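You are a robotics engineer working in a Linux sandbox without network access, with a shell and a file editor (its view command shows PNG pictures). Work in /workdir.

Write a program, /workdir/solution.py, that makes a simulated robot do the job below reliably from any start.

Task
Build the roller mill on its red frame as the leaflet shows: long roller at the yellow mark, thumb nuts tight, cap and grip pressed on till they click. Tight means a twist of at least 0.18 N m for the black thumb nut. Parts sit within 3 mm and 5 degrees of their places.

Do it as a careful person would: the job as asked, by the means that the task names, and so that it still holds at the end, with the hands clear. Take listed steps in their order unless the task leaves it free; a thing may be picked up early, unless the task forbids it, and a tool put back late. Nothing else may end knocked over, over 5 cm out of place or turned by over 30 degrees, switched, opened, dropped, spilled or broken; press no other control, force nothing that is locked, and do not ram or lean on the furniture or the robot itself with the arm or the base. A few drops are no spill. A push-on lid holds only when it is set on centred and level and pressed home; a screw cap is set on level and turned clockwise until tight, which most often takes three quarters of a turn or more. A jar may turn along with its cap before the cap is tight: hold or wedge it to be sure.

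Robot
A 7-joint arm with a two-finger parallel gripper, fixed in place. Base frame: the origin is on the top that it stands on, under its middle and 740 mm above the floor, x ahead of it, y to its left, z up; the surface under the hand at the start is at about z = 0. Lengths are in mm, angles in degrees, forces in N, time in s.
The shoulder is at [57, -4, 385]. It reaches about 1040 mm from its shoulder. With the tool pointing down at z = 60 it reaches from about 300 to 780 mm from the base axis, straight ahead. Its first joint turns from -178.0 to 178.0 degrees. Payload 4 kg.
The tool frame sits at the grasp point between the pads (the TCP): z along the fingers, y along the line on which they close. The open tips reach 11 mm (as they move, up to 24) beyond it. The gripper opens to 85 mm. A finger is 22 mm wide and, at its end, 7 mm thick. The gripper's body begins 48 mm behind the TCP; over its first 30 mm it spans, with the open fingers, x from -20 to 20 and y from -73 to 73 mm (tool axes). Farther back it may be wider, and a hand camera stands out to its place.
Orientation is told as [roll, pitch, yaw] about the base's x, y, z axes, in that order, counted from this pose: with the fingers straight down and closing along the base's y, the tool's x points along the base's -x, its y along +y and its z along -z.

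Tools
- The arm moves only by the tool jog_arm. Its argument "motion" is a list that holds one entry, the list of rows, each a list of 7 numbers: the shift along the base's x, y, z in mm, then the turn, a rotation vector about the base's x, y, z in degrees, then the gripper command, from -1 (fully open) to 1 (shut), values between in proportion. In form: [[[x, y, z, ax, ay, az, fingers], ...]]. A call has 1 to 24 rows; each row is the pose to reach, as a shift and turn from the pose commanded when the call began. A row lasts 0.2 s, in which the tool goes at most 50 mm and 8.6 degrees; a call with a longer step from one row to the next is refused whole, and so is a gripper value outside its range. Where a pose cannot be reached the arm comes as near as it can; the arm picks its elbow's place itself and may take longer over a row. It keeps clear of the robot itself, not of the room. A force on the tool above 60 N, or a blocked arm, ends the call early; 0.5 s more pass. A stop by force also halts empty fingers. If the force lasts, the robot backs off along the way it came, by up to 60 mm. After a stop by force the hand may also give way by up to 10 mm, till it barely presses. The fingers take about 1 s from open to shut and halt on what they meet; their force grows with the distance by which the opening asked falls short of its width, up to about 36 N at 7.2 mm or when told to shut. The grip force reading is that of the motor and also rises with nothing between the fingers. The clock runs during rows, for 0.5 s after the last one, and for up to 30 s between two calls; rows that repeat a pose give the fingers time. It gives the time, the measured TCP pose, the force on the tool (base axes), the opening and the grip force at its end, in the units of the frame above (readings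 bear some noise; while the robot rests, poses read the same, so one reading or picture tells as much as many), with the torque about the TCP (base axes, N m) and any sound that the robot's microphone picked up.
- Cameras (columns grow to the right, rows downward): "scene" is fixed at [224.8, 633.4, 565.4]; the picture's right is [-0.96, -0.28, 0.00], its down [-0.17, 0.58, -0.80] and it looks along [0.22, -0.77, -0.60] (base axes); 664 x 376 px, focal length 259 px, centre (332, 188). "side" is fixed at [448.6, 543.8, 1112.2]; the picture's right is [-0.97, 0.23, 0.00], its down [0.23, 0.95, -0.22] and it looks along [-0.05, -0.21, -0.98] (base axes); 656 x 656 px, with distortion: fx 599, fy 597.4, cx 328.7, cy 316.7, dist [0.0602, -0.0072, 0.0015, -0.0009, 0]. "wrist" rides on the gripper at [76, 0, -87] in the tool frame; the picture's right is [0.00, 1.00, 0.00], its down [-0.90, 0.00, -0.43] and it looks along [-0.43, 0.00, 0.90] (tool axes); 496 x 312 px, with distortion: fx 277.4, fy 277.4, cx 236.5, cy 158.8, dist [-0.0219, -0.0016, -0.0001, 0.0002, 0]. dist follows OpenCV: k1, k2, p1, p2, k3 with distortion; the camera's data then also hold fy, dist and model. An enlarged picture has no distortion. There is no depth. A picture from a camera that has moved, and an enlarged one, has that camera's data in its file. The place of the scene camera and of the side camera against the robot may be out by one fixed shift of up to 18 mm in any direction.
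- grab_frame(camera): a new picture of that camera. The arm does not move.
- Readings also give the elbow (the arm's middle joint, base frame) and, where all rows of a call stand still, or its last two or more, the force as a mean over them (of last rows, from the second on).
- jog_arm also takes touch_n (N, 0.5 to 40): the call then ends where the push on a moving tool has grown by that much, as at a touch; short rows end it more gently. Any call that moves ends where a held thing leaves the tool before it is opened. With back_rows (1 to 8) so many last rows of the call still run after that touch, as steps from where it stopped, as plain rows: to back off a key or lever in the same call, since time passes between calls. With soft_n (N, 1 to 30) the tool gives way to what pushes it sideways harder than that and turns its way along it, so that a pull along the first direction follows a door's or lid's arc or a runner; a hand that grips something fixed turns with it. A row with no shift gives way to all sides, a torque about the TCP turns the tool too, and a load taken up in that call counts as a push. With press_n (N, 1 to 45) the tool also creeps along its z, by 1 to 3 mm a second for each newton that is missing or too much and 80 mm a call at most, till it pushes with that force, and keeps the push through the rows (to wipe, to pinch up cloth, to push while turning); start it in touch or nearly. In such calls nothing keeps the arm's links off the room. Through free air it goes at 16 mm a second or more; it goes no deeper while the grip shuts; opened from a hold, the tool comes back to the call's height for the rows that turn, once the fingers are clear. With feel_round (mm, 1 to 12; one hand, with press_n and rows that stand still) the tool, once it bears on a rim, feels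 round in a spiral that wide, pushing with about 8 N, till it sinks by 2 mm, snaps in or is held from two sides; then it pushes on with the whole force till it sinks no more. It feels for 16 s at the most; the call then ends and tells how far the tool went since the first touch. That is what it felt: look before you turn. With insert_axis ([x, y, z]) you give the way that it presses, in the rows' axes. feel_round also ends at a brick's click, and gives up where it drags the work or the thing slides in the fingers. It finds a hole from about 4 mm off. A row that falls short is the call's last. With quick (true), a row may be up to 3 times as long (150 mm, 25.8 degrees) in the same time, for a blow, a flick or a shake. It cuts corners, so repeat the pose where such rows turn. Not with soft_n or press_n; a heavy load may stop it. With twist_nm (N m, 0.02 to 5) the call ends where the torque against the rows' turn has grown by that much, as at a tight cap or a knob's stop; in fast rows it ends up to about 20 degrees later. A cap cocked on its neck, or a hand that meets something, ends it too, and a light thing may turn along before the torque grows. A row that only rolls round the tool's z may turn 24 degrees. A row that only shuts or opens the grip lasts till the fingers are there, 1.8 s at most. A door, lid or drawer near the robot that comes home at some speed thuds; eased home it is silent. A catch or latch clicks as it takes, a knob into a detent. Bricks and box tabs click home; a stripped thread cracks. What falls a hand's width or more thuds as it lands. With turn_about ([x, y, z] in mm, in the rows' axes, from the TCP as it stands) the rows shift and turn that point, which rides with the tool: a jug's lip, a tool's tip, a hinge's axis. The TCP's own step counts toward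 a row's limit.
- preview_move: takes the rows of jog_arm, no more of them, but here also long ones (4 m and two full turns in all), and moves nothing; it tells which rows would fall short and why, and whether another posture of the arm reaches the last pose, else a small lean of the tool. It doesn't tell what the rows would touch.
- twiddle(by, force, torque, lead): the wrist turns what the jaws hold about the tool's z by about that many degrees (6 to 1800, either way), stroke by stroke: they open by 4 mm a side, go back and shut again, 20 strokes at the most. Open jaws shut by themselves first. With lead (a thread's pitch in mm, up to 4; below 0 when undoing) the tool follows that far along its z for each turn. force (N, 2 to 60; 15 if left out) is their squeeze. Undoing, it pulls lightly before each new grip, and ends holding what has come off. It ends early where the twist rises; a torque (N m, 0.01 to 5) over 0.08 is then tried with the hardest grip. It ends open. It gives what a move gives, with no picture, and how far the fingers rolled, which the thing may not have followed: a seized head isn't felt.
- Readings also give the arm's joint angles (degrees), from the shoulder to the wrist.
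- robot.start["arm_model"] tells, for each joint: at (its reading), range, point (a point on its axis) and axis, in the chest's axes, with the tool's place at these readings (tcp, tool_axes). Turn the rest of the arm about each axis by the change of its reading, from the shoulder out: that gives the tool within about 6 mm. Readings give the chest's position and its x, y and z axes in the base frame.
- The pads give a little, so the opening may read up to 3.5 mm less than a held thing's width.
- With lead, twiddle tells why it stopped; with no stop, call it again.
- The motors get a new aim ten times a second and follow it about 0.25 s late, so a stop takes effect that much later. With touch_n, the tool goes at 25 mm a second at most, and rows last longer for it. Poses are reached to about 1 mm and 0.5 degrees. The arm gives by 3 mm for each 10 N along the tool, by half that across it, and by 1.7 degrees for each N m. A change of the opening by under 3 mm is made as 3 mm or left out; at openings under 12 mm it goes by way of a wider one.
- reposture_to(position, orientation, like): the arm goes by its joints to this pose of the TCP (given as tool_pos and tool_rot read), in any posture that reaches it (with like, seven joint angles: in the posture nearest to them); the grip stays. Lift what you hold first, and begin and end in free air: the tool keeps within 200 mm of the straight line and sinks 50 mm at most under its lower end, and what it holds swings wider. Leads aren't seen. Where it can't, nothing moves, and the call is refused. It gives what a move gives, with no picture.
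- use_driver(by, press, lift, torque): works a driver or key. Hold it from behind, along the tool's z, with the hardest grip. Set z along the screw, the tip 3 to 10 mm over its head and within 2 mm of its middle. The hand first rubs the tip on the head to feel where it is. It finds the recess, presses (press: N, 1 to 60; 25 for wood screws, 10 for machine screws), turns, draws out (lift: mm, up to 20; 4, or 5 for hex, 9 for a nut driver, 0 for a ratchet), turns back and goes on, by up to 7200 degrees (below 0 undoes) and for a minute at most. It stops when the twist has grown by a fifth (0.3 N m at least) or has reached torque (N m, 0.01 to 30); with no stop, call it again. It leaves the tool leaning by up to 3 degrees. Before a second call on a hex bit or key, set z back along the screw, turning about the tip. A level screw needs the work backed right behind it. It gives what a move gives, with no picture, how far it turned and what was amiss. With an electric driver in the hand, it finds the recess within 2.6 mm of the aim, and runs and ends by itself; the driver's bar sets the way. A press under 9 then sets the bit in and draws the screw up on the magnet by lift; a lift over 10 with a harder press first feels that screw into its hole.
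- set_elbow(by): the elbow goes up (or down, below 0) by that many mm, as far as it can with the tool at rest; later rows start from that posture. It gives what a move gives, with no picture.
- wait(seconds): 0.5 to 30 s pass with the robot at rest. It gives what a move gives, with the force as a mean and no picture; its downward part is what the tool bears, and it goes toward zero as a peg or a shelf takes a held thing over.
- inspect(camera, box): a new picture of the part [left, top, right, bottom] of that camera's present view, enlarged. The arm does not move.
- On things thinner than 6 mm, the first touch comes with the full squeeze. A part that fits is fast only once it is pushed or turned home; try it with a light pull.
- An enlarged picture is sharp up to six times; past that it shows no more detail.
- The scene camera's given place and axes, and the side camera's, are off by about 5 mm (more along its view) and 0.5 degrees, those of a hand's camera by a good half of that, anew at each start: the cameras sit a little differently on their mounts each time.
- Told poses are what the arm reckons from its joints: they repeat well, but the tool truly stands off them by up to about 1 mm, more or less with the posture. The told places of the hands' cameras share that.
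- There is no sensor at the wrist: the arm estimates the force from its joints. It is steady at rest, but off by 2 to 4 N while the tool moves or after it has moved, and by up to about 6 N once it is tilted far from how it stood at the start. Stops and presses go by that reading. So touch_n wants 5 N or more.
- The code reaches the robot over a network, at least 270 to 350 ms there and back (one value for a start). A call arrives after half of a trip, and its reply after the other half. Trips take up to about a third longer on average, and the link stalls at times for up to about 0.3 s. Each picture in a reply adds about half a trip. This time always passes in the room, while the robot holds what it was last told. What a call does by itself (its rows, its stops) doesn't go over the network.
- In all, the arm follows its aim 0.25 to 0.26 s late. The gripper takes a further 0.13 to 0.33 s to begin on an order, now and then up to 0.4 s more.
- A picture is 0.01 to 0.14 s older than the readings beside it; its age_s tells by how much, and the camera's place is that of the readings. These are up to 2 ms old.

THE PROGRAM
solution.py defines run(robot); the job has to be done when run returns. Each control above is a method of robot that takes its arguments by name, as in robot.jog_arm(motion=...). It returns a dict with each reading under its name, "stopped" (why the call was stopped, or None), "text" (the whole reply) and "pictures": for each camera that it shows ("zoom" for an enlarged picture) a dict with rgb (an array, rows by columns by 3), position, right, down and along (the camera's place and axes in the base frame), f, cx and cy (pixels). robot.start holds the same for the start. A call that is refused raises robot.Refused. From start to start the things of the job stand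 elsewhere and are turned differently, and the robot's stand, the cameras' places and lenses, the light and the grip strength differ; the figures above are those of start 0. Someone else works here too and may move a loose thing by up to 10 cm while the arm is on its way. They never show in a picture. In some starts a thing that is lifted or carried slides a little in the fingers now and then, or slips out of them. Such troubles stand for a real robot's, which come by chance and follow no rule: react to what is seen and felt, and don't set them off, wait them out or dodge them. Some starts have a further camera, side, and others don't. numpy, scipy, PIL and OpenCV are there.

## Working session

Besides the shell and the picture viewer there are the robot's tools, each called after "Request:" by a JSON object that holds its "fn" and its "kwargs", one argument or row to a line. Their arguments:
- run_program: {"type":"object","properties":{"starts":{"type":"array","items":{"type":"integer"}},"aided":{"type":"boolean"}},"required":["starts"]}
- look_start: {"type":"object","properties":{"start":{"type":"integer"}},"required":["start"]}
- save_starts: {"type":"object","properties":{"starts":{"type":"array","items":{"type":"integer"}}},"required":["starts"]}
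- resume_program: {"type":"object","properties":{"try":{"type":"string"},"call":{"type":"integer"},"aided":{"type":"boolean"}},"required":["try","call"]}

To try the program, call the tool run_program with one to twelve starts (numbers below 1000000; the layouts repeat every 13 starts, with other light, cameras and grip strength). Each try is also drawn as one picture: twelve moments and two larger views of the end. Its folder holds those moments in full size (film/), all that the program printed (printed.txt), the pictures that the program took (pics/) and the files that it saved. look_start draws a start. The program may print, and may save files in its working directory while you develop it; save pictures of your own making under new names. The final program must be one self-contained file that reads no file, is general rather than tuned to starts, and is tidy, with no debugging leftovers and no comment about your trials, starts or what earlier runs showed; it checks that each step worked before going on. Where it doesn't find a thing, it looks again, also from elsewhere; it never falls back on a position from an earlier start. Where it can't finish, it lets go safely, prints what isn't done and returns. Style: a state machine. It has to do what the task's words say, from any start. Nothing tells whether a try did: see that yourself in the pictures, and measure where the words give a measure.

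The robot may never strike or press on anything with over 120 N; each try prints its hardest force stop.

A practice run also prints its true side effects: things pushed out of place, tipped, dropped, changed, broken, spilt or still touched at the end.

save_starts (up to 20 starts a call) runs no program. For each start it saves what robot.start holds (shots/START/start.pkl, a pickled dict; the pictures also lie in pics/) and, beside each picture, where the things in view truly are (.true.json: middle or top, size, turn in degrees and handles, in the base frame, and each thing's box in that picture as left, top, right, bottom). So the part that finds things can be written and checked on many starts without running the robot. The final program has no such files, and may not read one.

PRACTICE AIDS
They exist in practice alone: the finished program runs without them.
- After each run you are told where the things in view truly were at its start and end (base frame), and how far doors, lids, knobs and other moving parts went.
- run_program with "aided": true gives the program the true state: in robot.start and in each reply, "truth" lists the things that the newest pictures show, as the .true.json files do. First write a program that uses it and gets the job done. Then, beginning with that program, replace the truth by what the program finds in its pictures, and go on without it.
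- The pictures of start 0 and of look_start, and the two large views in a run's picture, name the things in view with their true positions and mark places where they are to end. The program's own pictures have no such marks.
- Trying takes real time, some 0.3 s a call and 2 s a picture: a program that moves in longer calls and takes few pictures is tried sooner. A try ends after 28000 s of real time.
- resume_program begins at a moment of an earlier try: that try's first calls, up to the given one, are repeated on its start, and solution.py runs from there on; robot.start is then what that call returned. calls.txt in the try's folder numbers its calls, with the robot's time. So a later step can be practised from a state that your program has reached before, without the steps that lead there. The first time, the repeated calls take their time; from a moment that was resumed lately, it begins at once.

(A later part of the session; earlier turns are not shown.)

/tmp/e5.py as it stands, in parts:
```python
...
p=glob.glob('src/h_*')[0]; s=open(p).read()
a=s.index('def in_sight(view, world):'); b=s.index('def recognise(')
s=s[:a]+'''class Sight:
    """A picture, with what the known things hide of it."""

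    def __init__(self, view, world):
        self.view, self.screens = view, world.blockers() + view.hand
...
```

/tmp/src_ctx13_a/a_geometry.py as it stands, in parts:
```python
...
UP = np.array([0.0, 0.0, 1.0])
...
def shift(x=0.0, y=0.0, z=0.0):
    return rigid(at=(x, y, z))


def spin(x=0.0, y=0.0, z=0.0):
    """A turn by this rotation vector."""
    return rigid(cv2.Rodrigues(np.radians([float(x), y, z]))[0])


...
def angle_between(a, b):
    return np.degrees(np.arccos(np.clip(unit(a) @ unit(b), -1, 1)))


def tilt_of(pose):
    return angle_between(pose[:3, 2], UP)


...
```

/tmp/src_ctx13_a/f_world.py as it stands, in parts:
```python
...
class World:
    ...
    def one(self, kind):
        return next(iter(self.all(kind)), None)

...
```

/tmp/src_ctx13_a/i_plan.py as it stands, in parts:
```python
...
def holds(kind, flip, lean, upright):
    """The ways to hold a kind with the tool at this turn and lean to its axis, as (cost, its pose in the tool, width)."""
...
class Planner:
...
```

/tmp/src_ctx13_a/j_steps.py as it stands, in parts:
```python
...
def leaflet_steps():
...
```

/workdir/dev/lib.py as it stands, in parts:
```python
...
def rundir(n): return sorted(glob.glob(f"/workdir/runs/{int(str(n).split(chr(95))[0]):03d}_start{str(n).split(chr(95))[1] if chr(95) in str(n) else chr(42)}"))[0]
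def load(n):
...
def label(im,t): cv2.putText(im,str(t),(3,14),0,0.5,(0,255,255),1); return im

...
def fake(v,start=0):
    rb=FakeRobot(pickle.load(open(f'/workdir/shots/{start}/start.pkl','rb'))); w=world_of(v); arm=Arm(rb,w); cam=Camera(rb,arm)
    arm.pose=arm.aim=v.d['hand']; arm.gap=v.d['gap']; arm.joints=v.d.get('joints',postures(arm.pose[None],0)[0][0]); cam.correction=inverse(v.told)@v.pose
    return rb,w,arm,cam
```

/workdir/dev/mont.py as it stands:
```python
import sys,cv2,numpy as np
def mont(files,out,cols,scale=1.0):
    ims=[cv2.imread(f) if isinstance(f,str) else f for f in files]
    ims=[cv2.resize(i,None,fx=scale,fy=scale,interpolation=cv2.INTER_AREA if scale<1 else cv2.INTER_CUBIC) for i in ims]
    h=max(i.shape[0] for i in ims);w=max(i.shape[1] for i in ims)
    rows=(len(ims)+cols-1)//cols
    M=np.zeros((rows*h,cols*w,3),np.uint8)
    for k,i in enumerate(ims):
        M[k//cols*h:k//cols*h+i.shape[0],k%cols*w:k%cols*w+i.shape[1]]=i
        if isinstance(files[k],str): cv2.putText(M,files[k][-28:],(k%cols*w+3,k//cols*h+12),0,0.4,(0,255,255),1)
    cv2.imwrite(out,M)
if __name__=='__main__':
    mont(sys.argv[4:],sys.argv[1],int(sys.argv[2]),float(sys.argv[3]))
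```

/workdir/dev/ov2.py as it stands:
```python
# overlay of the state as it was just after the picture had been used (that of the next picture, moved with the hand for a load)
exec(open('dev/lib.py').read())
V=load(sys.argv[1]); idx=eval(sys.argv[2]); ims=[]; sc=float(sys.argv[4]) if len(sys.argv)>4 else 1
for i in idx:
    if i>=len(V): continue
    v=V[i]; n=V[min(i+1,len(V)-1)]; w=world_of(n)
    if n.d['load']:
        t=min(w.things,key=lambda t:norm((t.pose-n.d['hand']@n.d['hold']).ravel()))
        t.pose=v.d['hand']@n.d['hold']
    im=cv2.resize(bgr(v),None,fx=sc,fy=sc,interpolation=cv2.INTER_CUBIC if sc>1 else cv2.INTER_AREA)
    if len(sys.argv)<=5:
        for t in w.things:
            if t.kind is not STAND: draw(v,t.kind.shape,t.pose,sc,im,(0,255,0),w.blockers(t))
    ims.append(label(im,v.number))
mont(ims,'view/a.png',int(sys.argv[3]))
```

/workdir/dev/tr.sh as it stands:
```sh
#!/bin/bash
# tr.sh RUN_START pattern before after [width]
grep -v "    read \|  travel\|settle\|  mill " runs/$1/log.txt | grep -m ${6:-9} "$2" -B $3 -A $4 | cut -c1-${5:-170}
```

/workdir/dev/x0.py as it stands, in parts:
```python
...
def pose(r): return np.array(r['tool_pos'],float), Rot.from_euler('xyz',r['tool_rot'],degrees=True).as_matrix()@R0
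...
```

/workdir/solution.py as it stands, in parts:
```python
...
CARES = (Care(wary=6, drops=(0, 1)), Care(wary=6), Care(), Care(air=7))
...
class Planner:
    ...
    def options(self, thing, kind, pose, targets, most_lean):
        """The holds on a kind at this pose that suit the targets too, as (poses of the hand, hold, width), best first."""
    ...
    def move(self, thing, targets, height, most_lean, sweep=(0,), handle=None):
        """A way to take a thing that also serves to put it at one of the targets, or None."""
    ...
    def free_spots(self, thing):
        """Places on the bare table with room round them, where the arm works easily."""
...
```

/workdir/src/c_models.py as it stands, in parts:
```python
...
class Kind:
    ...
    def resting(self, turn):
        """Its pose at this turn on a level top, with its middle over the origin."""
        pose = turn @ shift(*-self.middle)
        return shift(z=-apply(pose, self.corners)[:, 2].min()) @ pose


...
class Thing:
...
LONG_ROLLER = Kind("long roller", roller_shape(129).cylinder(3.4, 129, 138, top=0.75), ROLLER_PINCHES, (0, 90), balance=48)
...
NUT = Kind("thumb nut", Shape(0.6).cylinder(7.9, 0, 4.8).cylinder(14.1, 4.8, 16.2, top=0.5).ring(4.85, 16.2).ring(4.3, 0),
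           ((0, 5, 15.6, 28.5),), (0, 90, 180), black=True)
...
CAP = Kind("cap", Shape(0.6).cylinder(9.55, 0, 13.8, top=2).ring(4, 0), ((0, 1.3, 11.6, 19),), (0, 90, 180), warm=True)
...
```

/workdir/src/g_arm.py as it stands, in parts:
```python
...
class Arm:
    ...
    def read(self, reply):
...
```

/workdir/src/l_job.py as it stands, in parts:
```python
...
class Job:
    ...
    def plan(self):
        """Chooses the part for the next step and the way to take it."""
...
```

Request:
{"fn": "run_program", "kwargs": {
  "starts": [86,88,89,90,91,92,93,94]
}}

```text
start 86: the program ran to its end; ended at 2369 s after 936 calls; force stops 0; side effects: none; picture: runs/044_start86/film.png
truly, at the start (base frame, mm): bronze bush middle [330.0, 303.0, 9.0], turned -8.0 degrees; bronze bush middle [424.0, 333.0, 9.0], turned -113.0 degrees; long drive roller middle [618.0, 95.0, 69.0], turned -173.0 degrees; roller washer middle [669.0, 299.0, 39.0], turned -178.0 degrees; spacer tube middle [724.0, 301.0, 65.0], turned -178.0 degrees; cheek panel middle [728.0, 186.0, 65.0], turned -178.0 degrees; roller gear middle [468.0, 109.0, 10.0], turned 57.0 degrees; bronze bush middle [796.0, 338.0, 9.0], turned 12.0 degrees; bronze bush middle [640.0, 381.0, 9.0], turned 89.0 degrees; short idler roller middle [553.0, 90.0, 60.0], turned 94.0 degrees; roller washer middle [671.0, 244.0, 39.0], turned -178.0 degrees; spacer tube middle [726.0, 246.0, 65.0], turned -178.0 degrees; cheek panel middle [678.0, 185.0, 65.0], turned -178.0 degrees; roller gear middle [187.0, 291.0, 10.0], turned 146.0 degrees; bearing plate middle [-72.0, 307.0, 6.0], turned 1.0 degrees; crank arm middle [278.0, 88.0, 18.0], turned -64.0 degrees
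truly, at the end (base frame, mm): bronze bush middle [357.0, 220.0, 29.0], turned -96.0 degrees; bronze bush middle [323.0, 220.0, 29.0], turned 8.0 degrees; long drive roller middle [357.0, 220.0, 93.0], turned -178.0 degrees; roller washer middle [323.0, 221.0, 101.0], turned 168.0 degrees; spacer tube middle [274.0, 220.0, 67.0], turned 136.0 degrees; cheek panel middle [298.0, 220.0, 67.0], turned -180.0 degrees; roller gear middle [358.0, 220.0, 134.0], turned -5.0 degrees; bronze bush middle [323.0, 221.0, 115.0], turned -62.0 degrees; bronze bush middle [358.0, 220.0, 115.0], turned 111.0 degrees; short idler roller middle [323.0, 221.0, 84.0], turned 109.0 degrees; roller washer middle [358.0, 220.0, 101.0], turned 168.0 degrees; spacer tube middle [407.0, 220.0, 67.0], turned -167.0 degrees; cheek panel middle [382.0, 220.0, 67.0], turned -180.0 degrees; roller gear middle [323.0, 221.0, 134.0], turned 48.0 degrees; bearing plate middle [340.0, 220.0, 110.0], turned 180.0 degrees; crank arm middle [375.0, 250.0, 161.0], turned 60.0 degrees
thumb nut at the other side: the thumb nut is no longer there
grip: the part slipped out of the fingers
The mill is built.

start 88: the program ran to its end; ended at 2569 s after 1033 calls; force stops 0; side effects: none; picture: runs/044_start88/film.png
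truly, at the start (base frame, mm): bronze bush middle [618.0, 422.0, 9.0], turned -87.0 degrees; bronze bush middle [520.0, 278.0, 9.0], turned -110.0 degrees; long drive roller middle [561.0, 136.0, 69.0], turned -65.0 degrees; roller washer middle [714.0, 333.0, 39.0], turned 171.0 degrees; spacer tube middle [768.0, 324.0, 65.0], turned 171.0 degrees; cheek panel middle [750.0, 210.0, 65.0], turned 171.0 degrees; roller gear middle [304.0, 343.0, 10.0], turned 22.0 degrees; bronze bush middle [508.0, 82.0, 9.0], turned 90.0 degrees; bronze bush middle [627.0, 85.0, 9.0], turned -97.0 degrees; short idler roller middle [497.0, 191.0, 74.0], turned 167.0 degrees; roller washer middle [705.0, 278.0, 39.0], turned 171.0 degrees; spacer tube middle [759.0, 270.0, 65.0], turned 171.0 degrees; cheek panel middle [700.0, 218.0, 65.0], turned 171.0 degrees; roller gear middle [235.0, 112.0, 10.0], turned 150.0 degrees; bearing plate middle [386.0, 97.0, 6.0], turned 178.0 degrees; crank arm middle [169.0, 206.0, 18.0], turned -156.0 degrees
truly, at the end (base frame, mm): bronze bush middle [407.0, 220.0, 115.0], turned -78.0 degrees; bronze bush middle [407.0, 219.0, 29.0], turned -148.0 degrees; long drive roller middle [407.0, 219.0, 93.0], turned 0.0 degrees; roller washer middle [373.0, 220.0, 101.0], turned 174.0 degrees; spacer tube middle [324.0, 220.0, 67.0], turned -46.0 degrees; cheek panel middle [348.0, 220.0, 67.0], turned 180.0 degrees; roller gear middle [407.0, 219.0, 134.0], turned -2.0 degrees; bronze bush middle [373.0, 220.0, 115.0], turned -4.0 degrees; bronze bush middle [373.0, 220.0, 29.0], turned -110.0 degrees; short idler roller middle [373.0, 220.0, 84.0], turned -170.0 degrees; roller washer middle [407.0, 219.0, 101.0], turned -165.0 degrees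; spacer tube middle [456.0, 220.0, 67.0], turned 120.0 degrees; cheek panel middle [432.0, 220.0, 67.0], turned 180.0 degrees; roller gear middle [373.0, 220.0, 134.0], turned 134.0 degrees; bearing plate middle [390.0, 220.0, 110.0], turned -180.0 degrees; crank arm middle [424.0, 249.0, 161.0], turned 61.0 degrees
bush at the other side: the part slipped out of the fingers
thumb nut at the marked side: the part slipped out of the fingers
thumb nut at the other side: the part slipped out of the fingers
grip: the part slipped out of the fingers
The mill is built.

start 89: the program ran to its end; ended at 2265 s after 894 calls; force stops 0; side effects: none; picture: runs/044_start89/film.png
truly, at the start (base frame, mm): bronze bush middle [327.0, 362.0, 9.0], turned 122.0 degrees; bronze bush middle [385.0, 357.0, 9.0], turned 94.0 degrees; long drive roller middle [725.0, 117.0, 69.0], turned 34.0 degrees; roller washer middle [715.0, 322.0, 39.0], turned 180.0 degrees; spacer tube middle [770.0, 322.0, 65.0], turned 180.0 degrees; cheek panel middle [770.0, 207.0, 65.0], turned 180.0 degrees; roller gear middle [393.0, 106.0, 10.0], turned -42.0 degrees; bronze bush middle [513.0, 148.0, 9.0], turned -172.0 degrees; bronze bush middle [610.0, 409.0, 9.0], turned 26.0 degrees; short idler roller middle [643.0, 121.0, 60.0], turned -158.0 degrees; roller washer middle [715.0, 267.0, 39.0], turned 180.0 degrees; spacer tube middle [770.0, 267.0, 65.0], turned 180.0 degrees; cheek panel middle [720.0, 207.0, 65.0], turned 180.0 degrees; roller gear middle [219.0, 308.0, 10.0], turned 3.0 degrees; bearing plate middle [238.0, 127.0, 6.0], turned 112.0 degrees; crank arm middle [-21.0, 377.0, 18.0], turned -69.0 degrees
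truly, at the end (base frame, mm): bronze bush middle [407.0, 220.0, 115.0], turned 145.0 degrees; bronze bush middle [373.0, 220.0, 29.0], turned 33.0 degrees; long drive roller middle [407.0, 220.0, 93.0], turned 58.0 degrees; roller washer middle [373.0, 220.0, 101.0], turned 170.0 degrees; spacer tube middle [324.0, 220.0, 67.0], turned -46.0 degrees; cheek panel middle [348.0, 220.0, 67.0], turned 0.0 degrees; roller gear middle [407.0, 220.0, 134.0], turned -64.0 degrees; bronze bush middle [407.0, 220.0, 29.0], turned 172.0 degrees; bronze bush middle [373.0, 221.0, 115.0], turned 36.0 degrees; short idler roller middle [373.0, 221.0, 84.0], turned -161.0 degrees; roller washer middle [407.0, 220.0, 101.0], turned -151.0 degrees; spacer tube middle [456.0, 220.0, 67.0], turned 150.0 degrees; cheek panel middle [431.0, 220.0, 67.0], turned -180.0 degrees; roller gear middle [373.0, 221.0, 134.0], turned -44.0 degrees; bearing plate middle [389.0, 220.0, 110.0], turned 0.0 degrees; crank arm middle [425.0, 249.0, 161.0], turned 59.0 degrees
The mill is built.

start 90: the program ran to its end; ended at 2474 s after 971 calls; force stops 0; side effects: none; picture: runs/044_start90/film.png
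truly, at the start (base frame, mm): bronze bush middle [418.0, 303.0, 9.0], turned 62.0 degrees; bronze bush middle [374.0, 366.0, 9.0], turned 160.0 degrees; long drive roller middle [689.0, 133.0, 69.0], turned -107.0 degrees; roller washer middle [666.0, 347.0, 39.0], turned -169.0 degrees; spacer tube middle [720.0, 357.0, 65.0], turned -169.0 degrees; cheek panel middle [741.0, 244.0, 65.0], turned -169.0 degrees; roller gear middle [373.0, 111.0, 10.0], turned 36.0 degrees; bronze bush middle [817.0, 339.0, 9.0], turned 62.0 degrees; bronze bush middle [330.0, 337.0, 9.0], turned 7.0 degrees; short idler roller middle [614.0, 161.0, 60.0], turned 98.0 degrees; roller washer middle [676.0, 293.0, 39.0], turned -169.0 degrees; spacer tube middle [730.0, 303.0, 65.0], turned -169.0 degrees; cheek panel middle [692.0, 235.0, 65.0], turned -169.0 degrees; roller gear middle [255.0, 299.0, 10.0], turned -72.0 degrees; bearing plate middle [194.0, 168.0, 6.0], turned 143.0 degrees; crank arm middle [224.0, 390.0, 18.0], turned -26.0 degrees
truly, at the end (base frame, mm): bronze bush middle [407.0, 220.0, 29.0], turned 14.0 degrees; bronze bush middle [407.0, 220.0, 115.0], turned 139.0 degrees; long drive roller middle [407.0, 220.0, 93.0], turned -118.0 degrees; roller washer middle [373.0, 220.0, 101.0], turned 164.0 degrees; spacer tube middle [324.0, 221.0, 67.0], turned 135.0 degrees; cheek panel middle [349.0, 220.0, 67.0], turned -180.0 degrees; roller gear middle [407.0, 220.0, 134.0], turned -6.0 degrees; bronze bush middle [373.0, 220.0, 115.0], turned 52.0 degrees; bronze bush middle [373.0, 220.0, 29.0], turned -16.0 degrees; short idler roller middle [373.0, 219.0, 84.0], turned 119.0 degrees; roller washer middle [407.0, 219.0, 101.0], turned 137.0 degrees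; spacer tube middle [456.0, 220.0, 67.0], turned 150.0 degrees; cheek panel middle [432.0, 220.0, 67.0], turned 180.0 degrees; roller gear middle [373.0, 220.0, 134.0], turned 114.0 degrees; bearing plate middle [389.0, 220.0, 110.0], turned 180.0 degrees; crank arm middle [424.0, 250.0, 161.0], turned 60.0 degrees
gear on the short roller: the part would not go in
The mill is built.

start 91: the program ran to its end; ended at 2432 s after 987 calls; force stops 0; side effects: none; picture: runs/044_start91/film.png
truly, at the start (base frame, mm): bronze bush middle [414.0, 332.0, 9.0], turned 148.0 degrees; bronze bush middle [415.0, 63.0, 9.0], turned -7.0 degrees; long drive roller middle [679.0, 78.0, 69.0], turned 147.0 degrees; roller washer middle [647.0, 317.0, 39.0], turned -177.0 degrees; spacer tube middle [702.0, 319.0, 65.0], turned -177.0 degrees; cheek panel middle [707.0, 205.0, 65.0], turned -177.0 degrees; roller gear middle [-14.0, 263.0, 10.0], turned -135.0 degrees; bronze bush middle [472.0, 323.0, 9.0], turned -22.0 degrees; bronze bush middle [269.0, 394.0, 9.0], turned 139.0 degrees; short idler roller middle [579.0, 137.0, 60.0], turned 40.0 degrees; roller washer middle [649.0, 262.0, 39.0], turned -177.0 degrees; spacer tube middle [704.0, 265.0, 65.0], turned -177.0 degrees; cheek panel middle [657.0, 202.0, 65.0], turned -177.0 degrees; roller gear middle [150.0, 95.0, 10.0], turned 156.0 degrees; bearing plate middle [300.0, 48.0, 6.0], turned 174.0 degrees; crank arm middle [-126.0, 186.0, 18.0], turned -152.0 degrees
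truly, at the end (base frame, mm): bronze bush middle [357.0, 170.0, 29.0], turned -85.0 degrees; bronze bush middle [323.0, 170.0, 115.0], turned -124.0 degrees; long drive roller middle [357.0, 169.0, 93.0], turned 180.0 degrees; roller washer middle [323.0, 170.0, 101.0], turned 176.0 degrees; spacer tube middle [274.0, 170.0, 67.0], turned 134.0 degrees; cheek panel middle [299.0, 170.0, 67.0], turned -180.0 degrees; roller gear middle [357.0, 169.0, 134.0], turned 114.0 degrees; bronze bush middle [323.0, 170.0, 29.0], turned 95.0 degrees; bronze bush middle [357.0, 169.0, 115.0], turned 179.0 degrees; short idler roller middle [323.0, 170.0, 84.0], turned 71.0 degrees; roller washer middle [357.0, 170.0, 101.0], turned 150.0 degrees; spacer tube middle [406.0, 170.0, 67.0], turned -180.0 degrees; cheek panel middle [381.0, 170.0, 67.0], turned -180.0 degrees; roller gear middle [323.0, 170.0, 134.0], turned 138.0 degrees; bearing plate middle [340.0, 170.0, 110.0], turned -180.0 degrees; crank arm middle [374.0, 199.0, 161.0], turned 60.0 degrees
The mill is built.

start 92: the program ran to its end; ended at 2362 s after 985 calls; force stops 0; side effects: none; picture: runs/044_start92/film.png
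truly, at the start (base frame, mm): bronze bush middle [644.0, 418.0, 9.0], turned -129.0 degrees; bronze bush middle [641.0, 83.0, 9.0], turned 56.0 degrees; long drive roller middle [735.0, 135.0, 69.0], turned 125.0 degrees; roller washer middle [683.0, 337.0, 39.0], turned 178.0 degrees; spacer tube middle [738.0, 335.0, 65.0], turned 178.0 degrees; cheek panel middle [733.0, 220.0, 65.0], turned 178.0 degrees; roller gear middle [415.0, 386.0, 10.0], turned 25.0 degrees; bronze bush middle [383.0, 103.0, 9.0], turned -61.0 degrees; bronze bush middle [483.0, 129.0, 9.0], turned -26.0 degrees; short idler roller middle [595.0, 133.0, 60.0], turned 35.0 degrees; roller washer middle [680.0, 282.0, 39.0], turned 178.0 degrees; spacer tube middle [735.0, 280.0, 65.0], turned 178.0 degrees; cheek panel middle [683.0, 222.0, 65.0], turned 178.0 degrees; roller gear middle [63.0, 306.0, 10.0], turned -3.0 degrees; bearing plate middle [249.0, 103.0, 6.0], turned 164.0 degrees; crank arm middle [175.0, 251.0, 18.0], turned -61.0 degrees
truly, at the end (base frame, mm): bronze bush middle [407.0, 220.0, 115.0], turned -117.0 degrees; bronze bush middle [373.0, 220.0, 115.0], turned 91.0 degrees; long drive roller middle [407.0, 220.0, 93.0], turned 121.0 degrees; roller washer middle [373.0, 221.0, 101.0], turned -169.0 degrees; spacer tube middle [324.0, 220.0, 67.0], turned 119.0 degrees; cheek panel middle [349.0, 220.0, 67.0], turned 0.0 degrees; roller gear middle [407.0, 219.0, 134.0], turned -5.0 degrees; bronze bush middle [373.0, 220.0, 29.0], turned -150.0 degrees; bronze bush middle [407.0, 220.0, 29.0], turned 16.0 degrees; short idler roller middle [373.0, 220.0, 84.0], turned 41.0 degrees; roller washer middle [407.0, 220.0, 101.0], turned 151.0 degrees; spacer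 tube middle [457.0, 220.0, 67.0], turned 119.0 degrees; cheek panel middle [432.0, 220.0, 67.0], turned 180.0 degrees; roller gear middle [373.0, 220.0, 134.0], turned -132.0 degrees; bearing plate middle [390.0, 220.0, 110.0], turned -180.0 degrees; crank arm middle [423.0, 249.0, 161.0], turned 61.0 degrees
cheek panel at the other side: the cheek panel at the other side does not sit in its place
cheek panel at the other side: the cheek panel at the other side does not sit in its place
upper bush on the long roller: the bush is no longer there
The mill is built.

start 93: the program ran to its end; ended at 2779 s after 1127 calls; force stops 0; side effects: none; picture: runs/044_start93/film.png
truly, at the start (base frame, mm): bronze bush middle [448.0, 82.0, 9.0], turned -46.0 degrees; bronze bush middle [817.0, 356.0, 9.0], turned -24.0 degrees; long drive roller middle [562.0, 153.0, 69.0], turned 168.0 degrees; roller washer middle [697.0, 260.0, 39.0], turned -159.0 degrees; spacer tube middle [749.0, 280.0, 65.0], turned -159.0 degrees; cheek panel middle [790.0, 172.0, 65.0], turned -159.0 degrees; roller gear middle [257.0, 354.0, 10.0], turned -113.0 degrees; bronze bush middle [387.0, 432.0, 9.0], turned 41.0 degrees; bronze bush middle [476.0, 316.0, 9.0], turned 138.0 degrees; short idler roller middle [481.0, 144.0, 60.0], turned 103.0 degrees; roller washer middle [717.0, 208.0, 39.0], turned -159.0 degrees; spacer tube middle [769.0, 228.0, 65.0], turned -159.0 degrees; cheek panel middle [744.0, 154.0, 65.0], turned -159.0 degrees; roller gear middle [365.0, 49.0, 10.0], turned -31.0 degrees; bearing plate middle [191.0, 107.0, 6.0], turned -163.0 degrees; crank arm middle [-31.0, 285.0, 18.0], turned -90.0 degrees
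truly, at the end (base frame, mm): bronze bush middle [373.0, 220.0, 29.0], turned -170.0 degrees; bronze bush middle [373.0, 220.0, 115.0], turned -66.0 degrees; long drive roller middle [407.0, 220.0, 93.0], turned -179.0 degrees; roller washer middle [407.0, 220.0, 101.0], turned 167.0 degrees; spacer tube middle [456.0, 220.0, 67.0], turned 150.0 degrees; cheek panel middle [349.0, 220.0, 67.0], turned 0.0 degrees; roller gear middle [374.0, 220.0, 134.0], turned 139.0 degrees; bronze bush middle [407.0, 220.0, 115.0], turned 0.0 degrees; bronze bush middle [407.0, 220.0, 29.0], turned 100.0 degrees; short idler roller middle [374.0, 220.0, 84.0], turned 139.0 degrees; roller washer middle [373.0, 221.0, 101.0], turned -115.0 degrees; spacer tube middle [324.0, 220.0, 67.0], turned 149.0 degrees; cheek panel middle [432.0, 220.0, 67.0], turned 180.0 degrees; roller gear middle [407.0, 220.0, 134.0], turned -64.0 degrees; bearing plate middle [391.0, 220.0, 110.0], turned -180.0 degrees; crank arm middle [423.0, 250.0, 161.0], turned 62.0 degrees
gear on the long roller: the gear on the long roller does not sit in its place
gear on the short roller: the part would not go in
gear on the short roller: the part would not go in
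The mill is built.

start 94: the program ran to its end; ended at 2318 s after 939 calls; force stops 0; side effects: none; picture: runs/044_start94/film.png
truly, at the start (base frame, mm): bronze bush middle [357.0, 435.0, 9.0], turned 121.0 degrees; bronze bush middle [506.0, 493.0, 9.0], turned 87.0 degrees; long drive roller middle [705.0, 185.0, 69.0], turned -128.0 degrees; roller washer middle [698.0, 397.0, 39.0], turned 173.0 degrees; spacer tube middle [753.0, 390.0, 65.0], turned 173.0 degrees; cheek panel middle [738.0, 276.0, 65.0], turned 173.0 degrees; roller gear middle [455.0, 162.0, 10.0], turned 164.0 degrees; bronze bush middle [491.0, 363.0, 9.0], turned -66.0 degrees; bronze bush middle [487.0, 257.0, 23.0], turned -34.0 degrees; short idler roller middle [589.0, 125.0, 60.0], turned -35.0 degrees; roller washer middle [691.0, 342.0, 39.0], turned 173.0 degrees; spacer tube middle [746.0, 335.0, 65.0], turned 173.0 degrees; cheek panel middle [689.0, 282.0, 65.0], turned 173.0 degrees; roller gear middle [35.0, 480.0, 10.0], turned 87.0 degrees; bearing plate middle [261.0, 138.0, 6.0], turned 19.0 degrees; crank arm middle [114.0, 458.0, 18.0], turned 78.0 degrees
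truly, at the end (base frame, mm): bronze bush middle [407.0, 270.0, 115.0], turned 100.0 degrees; bronze bush middle [373.0, 270.0, 115.0], turned 63.0 degrees; long drive roller middle [407.0, 270.0, 93.0], turned -120.0 degrees; roller washer middle [373.0, 270.0, 101.0], turned 162.0 degrees; spacer tube middle [323.0, 270.0, 67.0], turned 134.0 degrees; cheek panel middle [348.0, 270.0, 67.0], turned 0.0 degrees; roller gear middle [407.0, 270.0, 134.0], turned 54.0 degrees; bronze bush middle [373.0, 270.0, 29.0], turned -92.0 degrees; bronze bush middle [407.0, 270.0, 29.0], turned -26.0 degrees; short idler roller middle [373.0, 270.0, 84.0], turned -19.0 degrees; roller washer middle [407.0, 269.0, 101.0], turned 164.0 degrees; spacer tube middle [455.0, 270.0, 67.0], turned 119.0 degrees; cheek panel middle [432.0, 270.0, 67.0], turned 180.0 degrees; roller gear middle [373.0, 270.0, 134.0], turned -11.0 degrees; bearing plate middle [390.0, 270.0, 110.0], turned 0.0 degrees; crank arm middle [424.0, 299.0, 161.0], turned 61.0 degrees
The mill is built.
```

```bash
cd /workdir; for s in 86 88 89 90 91 92 93 94; do echo "== $s: $(awk '/HARNESS FLIP/{printf "%s ", "F:"$(NF-1) $NF; f=1} f&&/found (cap|grip|thumb)/{printf "found:%s/%d/%.2f ", $3, $(NF-1), $NF} ' runs/044_start$s/log.txt) snaps $(grep -c 'heard.*snap' runs/044_start$s/log.txt)"; done; export OMP_NUM_THREADS=1; cat > /tmp/e1.py <<'E'
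exec(open('dev/lib.py').read())
import re
ims=[]
for n in sys.argv[1].split(','):
    L=open(rundir(n)+'/log.txt').read(); raw=[]
    with open(rundir(n)+'/views.pkl','rb') as f:
        while True:
            try: raw.append(pickle.load(f)['png'])
            except EOFError: break
    ims.append(label(cv2.imdecode(raw[-2],1)[...,::-1].copy(),n))
mont(ims,'view/a.png',4,0.75)
E
python /tmp/e1.py 44_86,44_88,44_89,44_90,44_91,44_92,44_93,44_94
```

```text
== 86: F:nut90 F:nut180 found:thumb/0/0.56 F:grip180 found:grip/90/0.55  snaps 2
== 88: F:nut90 F:nut180 found:thumb/0/0.63 found:thumb/0/0.67 F:grip180 found:grip/180/0.74 found:grip/90/0.63  snaps 2
== 89: F:nut90 F:nut180 F:grip180 found:grip/180/0.67  snaps 2
== 90: F:nut90 F:grip180 found:grip/180/0.69  snaps 2
== 91: F:nut90 F:nut180 F:grip180 found:grip/180/0.72  snaps 2
== 92: F:nut90 F:nut180 found:thumb/0/0.65 F:grip180 found:grip/180/0.63  snaps 2
== 93: F:nut90 F:nut180 F:grip180 found:grip/180/0.59  snaps 2
== 94: F:nut90 F:nut180 F:grip180 found:grip/180/0.60  snaps 2
```

View /workdir/view/a.png

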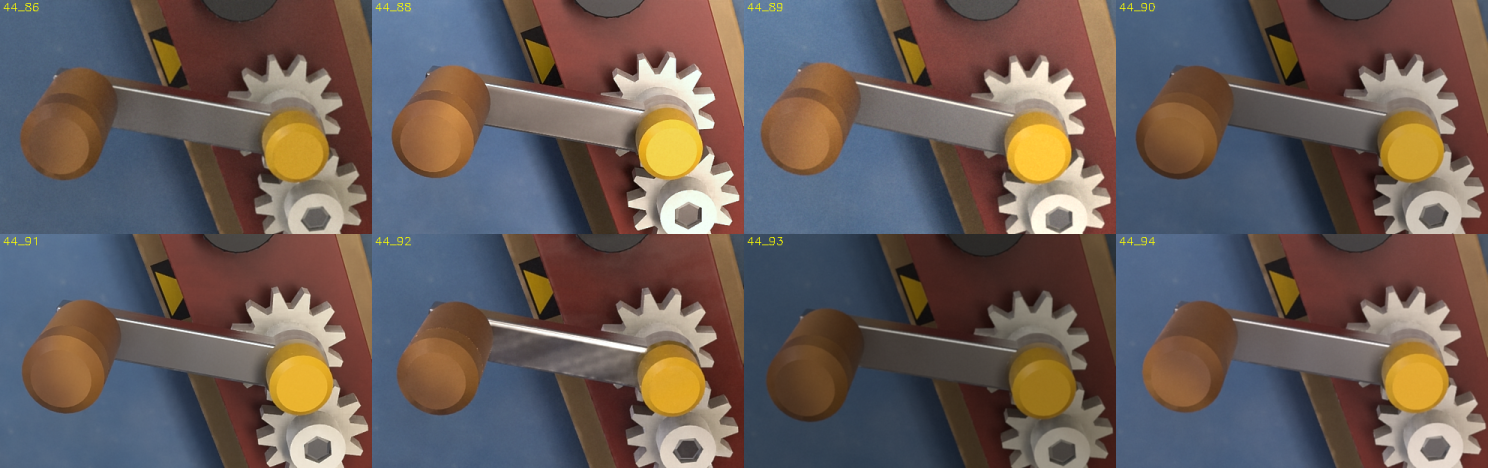

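```bash
cd /workdir; dev/tr.sh 044_start89 "HARNESS FLIP thumb nut 90" 0 34 140 1; echo; dev/tr.sh 044_start92 "HARNESS FLIP thumb nut 180" 0 26 140 1
```

```text
[770] HARNESS FLIP thumb nut 90
[770]   plan thumb nut [ 47.76 313.99   8.08] tilt 0.0 lean 22.5 stage Care(wary=6, room=0.8, air=18.0, drops=(0, 1, 2.5, 4))
[770] STATE TAKE thumb nut at the marked side
[773]   upended 0.32 as it is 0.6
[773]   refit 139 thumb nut match 0.6 by [ 0.16  0.19 -0.01] [0. 0. 0.]
[778]   load poor 140 0.5
[782]   load 140 thumb nut match 0.56 by [-2.75  0.05  3.52] [ 0.08 -1.06 -0.1 ] gap 28.0 F 1.8
[782] STATE PUT_DOWN thumb nut at the marked side
[795]   load 142 thumb nut match 0.57 by [ 0.2  -0.01 -0.17] [-0.23  0.07  0.36] gap 28.0 F -1.5
[800] STATE FIND_PARTS thumb nut at the marked side
[800] STATE PLAN thumb nut at the marked side
[801] HARNESS FLIP thumb nut 180
[801]   plan thumb nut [423.59 381.4   14.1 ] tilt 90.0 lean 22.5 stage Care(wary=6, room=0.8, air=18.0, drops=(0, 1, 2.5, 4))
[801] STATE TAKE thumb nut at the marked side
[808]   upended 0.53 as it is 0.4
[808]   refit 143 thumb nut match 0.53 by [-7.57  0.94 -0.03] [ -91.22 -155.17   -0.  ]
[808] STATE PLAN thumb nut at the marked side
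[808]   plan thumb nut [303.84 309.95   8.12] tilt 0.0 lean 0.0 direct Care(wary=6, room=0.8, air=18.0, drops=(0, 1))
[808] STATE TAKE thumb nut at the marked side
[814]   upended 0.34 as it is 0.59
[814]   refit 144 thumb nut match 0.59 by [ 0.   -0.12  0.01] [-0. -0. -0.]
[821]   load poor 145 0.54
[825]   load 145 thumb nut match 0.58 by [-0.08 -0.02  0.05] [-0.07 -0.08 -0.  ] gap 27.3 F 0.3
[825] STATE FIT thumb nut at the marked side
[835]   load 147 thumb nut match 0.56 by [0.09 0.01 0.01] [ 0.03  0.25 -0.  ] gap 27.3 F 0.7
[837]   sight 149 frame match 0.72 by [ 0.03  0.09 -0.  ] 0.0
[844]   lowered to [ 0.25 -0.19  7.15] above 6.5 F [1.2 1.5 0.1]
[844] STATE SCREW thumb nut at the marked side
[883]   nut now at [0.02 0.27 4.55] 870.0 tips 10.18
[920]   nut now at [0.74 0.06 2.05] 1590.0 tips 7.84
[973]   nut now at [0.32 0.17 0.76] 2168.0 tips 6.41
[975] STATE PLAN thumb nut at the marked side
[976]   plan thumb nut [416.02 382.35  14.07] tilt 90.0 lean 22.5 stage Care(wary=6, room=0.8, air=18.0, drops=(0, 1, 2.5, 4))
[976] STATE TAKE thumb nut at the other side
[980]   upended 0.46 as it is 0.48

[837] HARNESS FLIP thumb nut 180
[837]   plan thumb nut [561.34  98.98  14.1 ] tilt 90.0 lean 22.5 stage Care(wary=6, room=0.8, air=18.0, drops=(0, 1, 2.5, 4))
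[837] STATE TAKE thumb nut at the marked side
[845]   upended 0.54 as it is 0.53
[845]   refit 166 thumb nut match 0.53 by [-1.8  -0.61 -0.01] [ 0.    0.   -0.75]
[852]   load poor 167 0.48
[855]   load 167 thumb nut match 0.55 by [-0.66  0.05  2.07] [ 0.03 -2.45  0.27] gap 27.2 F -0.6
[855] STATE PUT_DOWN thumb nut at the marked side
[869]   load 169 thumb nut match 0.62 by [ 0.21  0.06 -0.17] [0.05 0.38 0.51] gap 27.2 F 1.6
[876] STATE FIND_PARTS thumb nut at the marked side
[884]   identify 171 [559.66  98.82  10.  ] [('thumb nut', 0, 0.65), ('thumb nut', 90, 0.02), ('thumb nut', 90, 0.01)]
[884] found thumb nut [560.3   99.77   8.06] 0.0 0.65 
[885] STATE PLAN thumb nut at the marked side
[885]   plan thumb nut [560.3   99.77   8.06] tilt 0.0 lean 0.0 direct Care(wary=6, room=0.8, air=18.0, drops=(0, 1))
[885] STATE TAKE thumb nut at the marked side
[888]   upended 0.62 as it is 0.33
[888]   refit 172 thumb nut match 0.62 by [ 0.93 -0.29 -0.04] [ -0.03 180.    -0.  ]
[888] STATE PLAN thumb nut at the marked side
[888]   plan thumb nut [244.08 383.96   8.1 ] tilt 0.0 lean 0.0 direct Care(wary=6, room=0.8, air=18.0, drops=(0, 1))
[888] STATE TAKE thumb nut at the marked side
[893]   upended 0.36 as it is 0.65
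[893]   refit 173 thumb nut match 0.65 by [ 0.04  0.34 -0.01] [-0. -0.  0.]
[899]   load 174 thumb nut match 0.65 by [-0.12 -0.01  0.13] [ 0.26  0.15 -0.  ] gap 27.2 F -0.6
[899] STATE FIT thumb nut at the marked side
[906]   load 175 thumb nut match 0.62 by [-0.03 -0.01  0.1 ] [ 0.07  0.04 -0.  ] gap 27.2 F -0.5
[908]   sight 177 frame match 0.77 by [ 0.18  0.11 -0.  ] -0.0
[917]   lowered to [-0.26  0.27  7.3 ] above 6.5 F [0.7 0.5 1.8]
```

```bash
cd /workdir; export OMP_NUM_THREADS=1; dev/tr.sh 044_start89 "upended 0.46 as it is 0.48" 0 16 140 1; for s in 86 88 90 91 92 93 94; do echo "$s: $(grep -A1 upended runs/044_start$s/log.txt | grep -B1 'thumb nut' | tr '\n' ' ' | sed 's/\[[0-9]*\] *//g; s/upended//g; s/as it is//g; s/refit/#/g; s/thumb nut match [0-9.]* by \[[^]]*\] \[[^]]*\]/;/g; s/--//g; s/  */ /g')"; done; python dev/ov2.py 44_89 "[142,143,152,153,154,155]" 3 0.9
```

```text
[980]   upended 0.46 as it is 0.48
[980]   refit 151 thumb nut match 0.48 by [ 0.15 -0.08 -0.01] [0.   0.   0.01]
[987]   load poor 152 0.54
[990]   load 152 thumb nut match 0.58 by [-0.25 -0.06  0.16] [ 0.02 -0.08  0.2 ] gap 28.0 F 0.4
[990] STATE PUT_DOWN thumb nut at the other side
[1002]   load 154 thumb nut match 0.61 by [-0.06  0.04  0.16] [-0.01  0.85 -0.13] gap 28.0 F -1.2
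[1005] STATE FIND_PARTS thumb nut at the other side
[1005] STATE PLAN thumb nut at the other side
[1005]   plan thumb nut [423.59 381.4    8.1 ] tilt 0.0 lean 0.0 direct Care(wary=6, room=0.8, air=18.0, drops=(0, 1))
[1005] STATE TAKE thumb nut at the other side
[1011]   upended 0.58 as it is 0.43
[1011]   refit 155 thumb nut match 0.58 by [ 0.77  0.43 -0.01] [-155.88  -90.01   -0.  ]
[1011] STATE PLAN thumb nut at the other side
[1020]   plan thumb nut [424.36 381.83   8.09] tilt 180.0 lean 60.0 stage Care(wary=6, room=0.8, air=18.0, drops=(0, 1, 2.5, 4))
[1020] STATE TAKE thumb nut at the other side
[1029]   upended 0.32 as it is 0.57
[1029]   refit 156 thumb nut match 0.57 by [-0.64 -0.78 -0.01] [-0.  0.  0.]
86:  0.32 0.58 # 145 ; 0.54 0.44 # 149 ; 0.34 0.6 # 150 ; 0.51 0.51 # 156 ; 0.04 0.03 # 160 ; 0.57 0.47 # 164 ; 0.41 0.56 # 165 ; 0.37 0.57 # 169 ; 0.24 0.61 # 172 ; 
88:  0.35 0.66 # 161 ; 0.4 0.51 # 164 ; 0.67 0.33 # 169 ; 0.36 0.64 # 170 ; 0.37 0.6 # 176 ; 0.34 0.57 # 179 ; 0.35 0.69 # 185 ; 
90:  0.39 0.65 # 184 ; 0.36 0.63 # 187 ; 0.34 0.53 # 193 ; 0.35 0.66 # 197 ; 
91:  0.35 0.65 # 153 ; 0.56 0.53 # 158 ; 0.37 0.66 # 159 ; 0.54 0.59 # 165 ; 0.6 0.38 # 168 ; 0.25 0.59 # 169 ; 0.32 0.55 # 173 ; 0.38 0.67 # 176 ; 
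92:  0.33 0.63 # 162 ; 0.54 0.53 # 166 ; 0.62 0.33 # 172 ; 0.36 0.65 # 173 ; 0.24 0.57 # 179 ; 0.4 0.51 # 184 ; 0.3 0.55 # 188 ; 0.38 0.64 # 191 ; 
93:  0.36 0.59 # 137 ; 0.5 0.46 # 141 ; 0.36 0.64 # 142 ; 0.48 0.5 # 148 ; 0.57 0.41 # 152 ; 0.27 0.51 # 153 ; 0.35 0.48 # 157 ; 0.35 0.64 # 160 ; 
94:  0.32 0.63 # 153 ; 0.51 0.47 # 157 ; 0.37 0.65 # 158 ; 0.47 0.54 # 164 ; 0.6 0.47 # 168 ; 0.41 0.58 # 169 ; 0.37 0.62 # 173 ; 0.31 0.62 # 176 ; 
```

View /workdir/view/a.png

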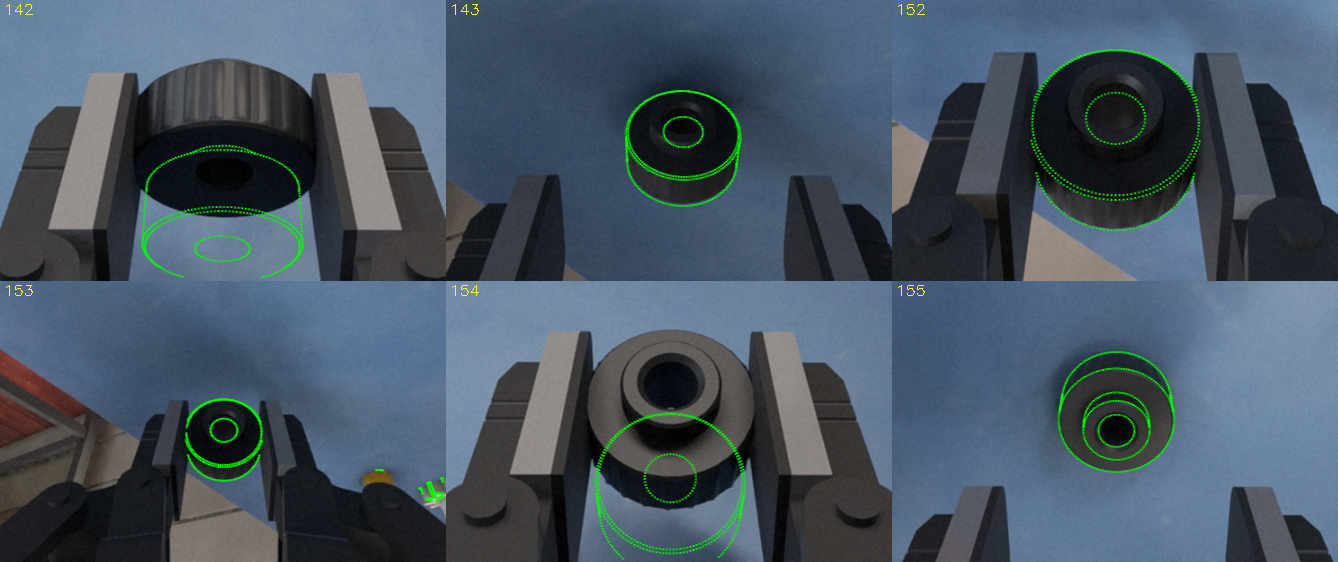

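```bash
cd /workdir; export OMP_NUM_THREADS=1; grep -c "HARNESS FLIP cap" runs/044_start*/log.txt | tr '\n' ' '; dev/tr.sh 044_start89 "plan cap" 3 2 140 1; cat > /tmp/c1.py <<'E'
exec(open('dev/lib.py').read())
import time
V=load('44_89'); v=V[-8]
rb,w,arm,cam=fake(v,11); w.unknown_below=0
w.things=[t for t in w.things if t.kind is not CAP]
step=leaflet_steps()[-1]; roller=w.one(LONG_ROLLER)
seats=[roller.pose@shift(z=130)@spin(z=a) for a in range(0,360,15)]
for at in ((303,385),(520,120)):
  for tilt in (0,90,180):
    th=Thing(CAP,shift(*at,0)@CAP.resting(spin(y=tilt))); w.things.append(th); pl=Planner(w); t0=time.time()
    m=pl.plan(step,seats)
    print(at,tilt,None if m is None else ('drag' if m.hold is None else 'stage %d'%tilt_of(m.stage[0]) if m.stage else 'direct', round(angle_between(m.reach.pose[:3,2],-UP))),round(time.time()-t0))
    w.things.remove(th)
for lean in np.arange(-180,180,15.): print(lean,len(holds(CAP,0,lean,False)),len(holds(NUT,0,lean,False)),end=' | ')
E
python /tmp/c1.py
```

```text
runs/044_start86/log.txt:0 runs/044_start88/log.txt:0 runs/044_start89/log.txt:0 runs/044_start90/log.txt:0 runs/044_start91/log.txt:0 runs/044_start92/log.txt:0 runs/044_start93/log.txt:0 runs/044_start94/log.txt:0 [1707] STATE CHECK grip
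[1709]   check 210 grip match 0.57 by [ 1.01  1.59 -3.56] [0.25 5.83 0.04]
[1709] STATE PLAN grip
[1711]   plan cap [265.09 350.18   6.78] tilt 0.0 lean 0.0 direct Care(wary=6, room=0.8, air=18.0, drops=(0, 1))
[1711] STATE TAKE cap
[1716]   upended 0.6 as it is 0.87
(303, 385) 0 ('direct', 0) 0
(303, 385) 90 ('stage 0', 60) 1
(303, 385) 180 ('stage 90', 60) 7
(520, 120) 0 ('direct', 0) 0
(520, 120) 90 ('stage 90', 0) 9
(520, 120) 180 ('stage 90', 23) 7
-180.0 70 70 | -165.0 70 70 | -150.0 62 62 | -135.0 54 54 | -120.0 41 41 | -105.0 34 34 | -90.0 28 28 | -75.0 34 34 | -60.0 41 41 | -45.0 54 54 | -30.0 62 62 | -15.0 70 70 | 0.0 70 70 | 15.0 70 70 | 30.0 62 62 | 45.0 54 54 | 60.0 41 41 | 75.0 34 34 | 90.0 28 28 | 105.0 34 34 | 120.0 41 41 | 135.0 54 54 | 150.0 62 62 | 165.0 70 70 | 
```

```bash
cd /workdir; export OMP_NUM_THREADS=1; cat >> /tmp/c1.py <<'E'
print()
th=Thing(CAP,shift(265,350,0)@CAP.resting(spin(y=0))); w.things.append(th); pl=Planner(w); pl.care=CARES[2]
for spot in pl.free_spots(th):
    stage=[shift(*spot)@spin(z=y)@CAP.resting(spin(y=90)) for y in range(0,360,30)]
    pl.taken=(th,); o=pl.options(th,CAP,th.pose,np.array(stage),83)
    print(spot,len(o),[ (round(angle_between(p[0][:3,2],-UP))) for p,_,_ in o[:40:4]], pl.move(th,stage,25,83) is not None)
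th.pose=shift(265,350,-0.12)@CAP.resting(spin(y=0)); print(pl.move(th,stage,25,83) is not None)
E
sed -i 's/^for at in ((303,385),(520,120)):/for at in ():/; s/^for lean in np.arange.*//' /tmp/c1.py; python /tmp/c1.py; grep -n "_FLIPPED" solution.py | head -3; grep -n "cap" runs/044_start89/log.txt | grep -v STATE | head -5 | cut -c1-120
```

```text
[238.46 381.62   0.  ] 11 [8, 8, 15] False
[375.12 388.44   0.  ] 11 [8, 8, 15] False
[472.81 369.4    0.  ] 11 [8, 8, 15] False
[472.71  83.35   0.  ] 11 [8, 8, 15] False
False
2569:_FLIPPED = {}
2574:    if step.kind in (NUT, CAP, GRIP) and _FLIPPED.get(step.kind, 0) < 3 and things:
2576:        _FLIPPED[step.kind] = _FLIPPED.get(step.kind, 0) + 1
47:[106]   identify 22 [109.71 346.39  10.  ] [('grip', 90, 0.66), ('grip', 90, 0.24), ('bush', 73, 0.2), ('cap', 90, 0.
51:[122]   identify 24 [384.4  358.53  10.  ] [('bush', 0, 0.68), ('cap', 180, 0.28), ('cap', 90, 0.19), ('bush', 73, 0.
53:[129]   identify 25 [325.75 363.41  10.  ] [('bush', 0, 0.67), ('cap', 180, 0.25), ('bush', 73, 0.19), ('cap', 90, 0.
55:[135]   identify 26 [514.26 146.16  10.  ] [('bush', 0, 0.69), ('cap', 180, 0.27), ('bush', 90, 0.2), ('bush', 73, 0.
58:[144]   identify 28 [265.95 349.5   10.  ] [('cap', 0, 0.84), ('cap', 90, 0.27), ('bush', 0, 0.27), ('bush', 90, 0.25
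```

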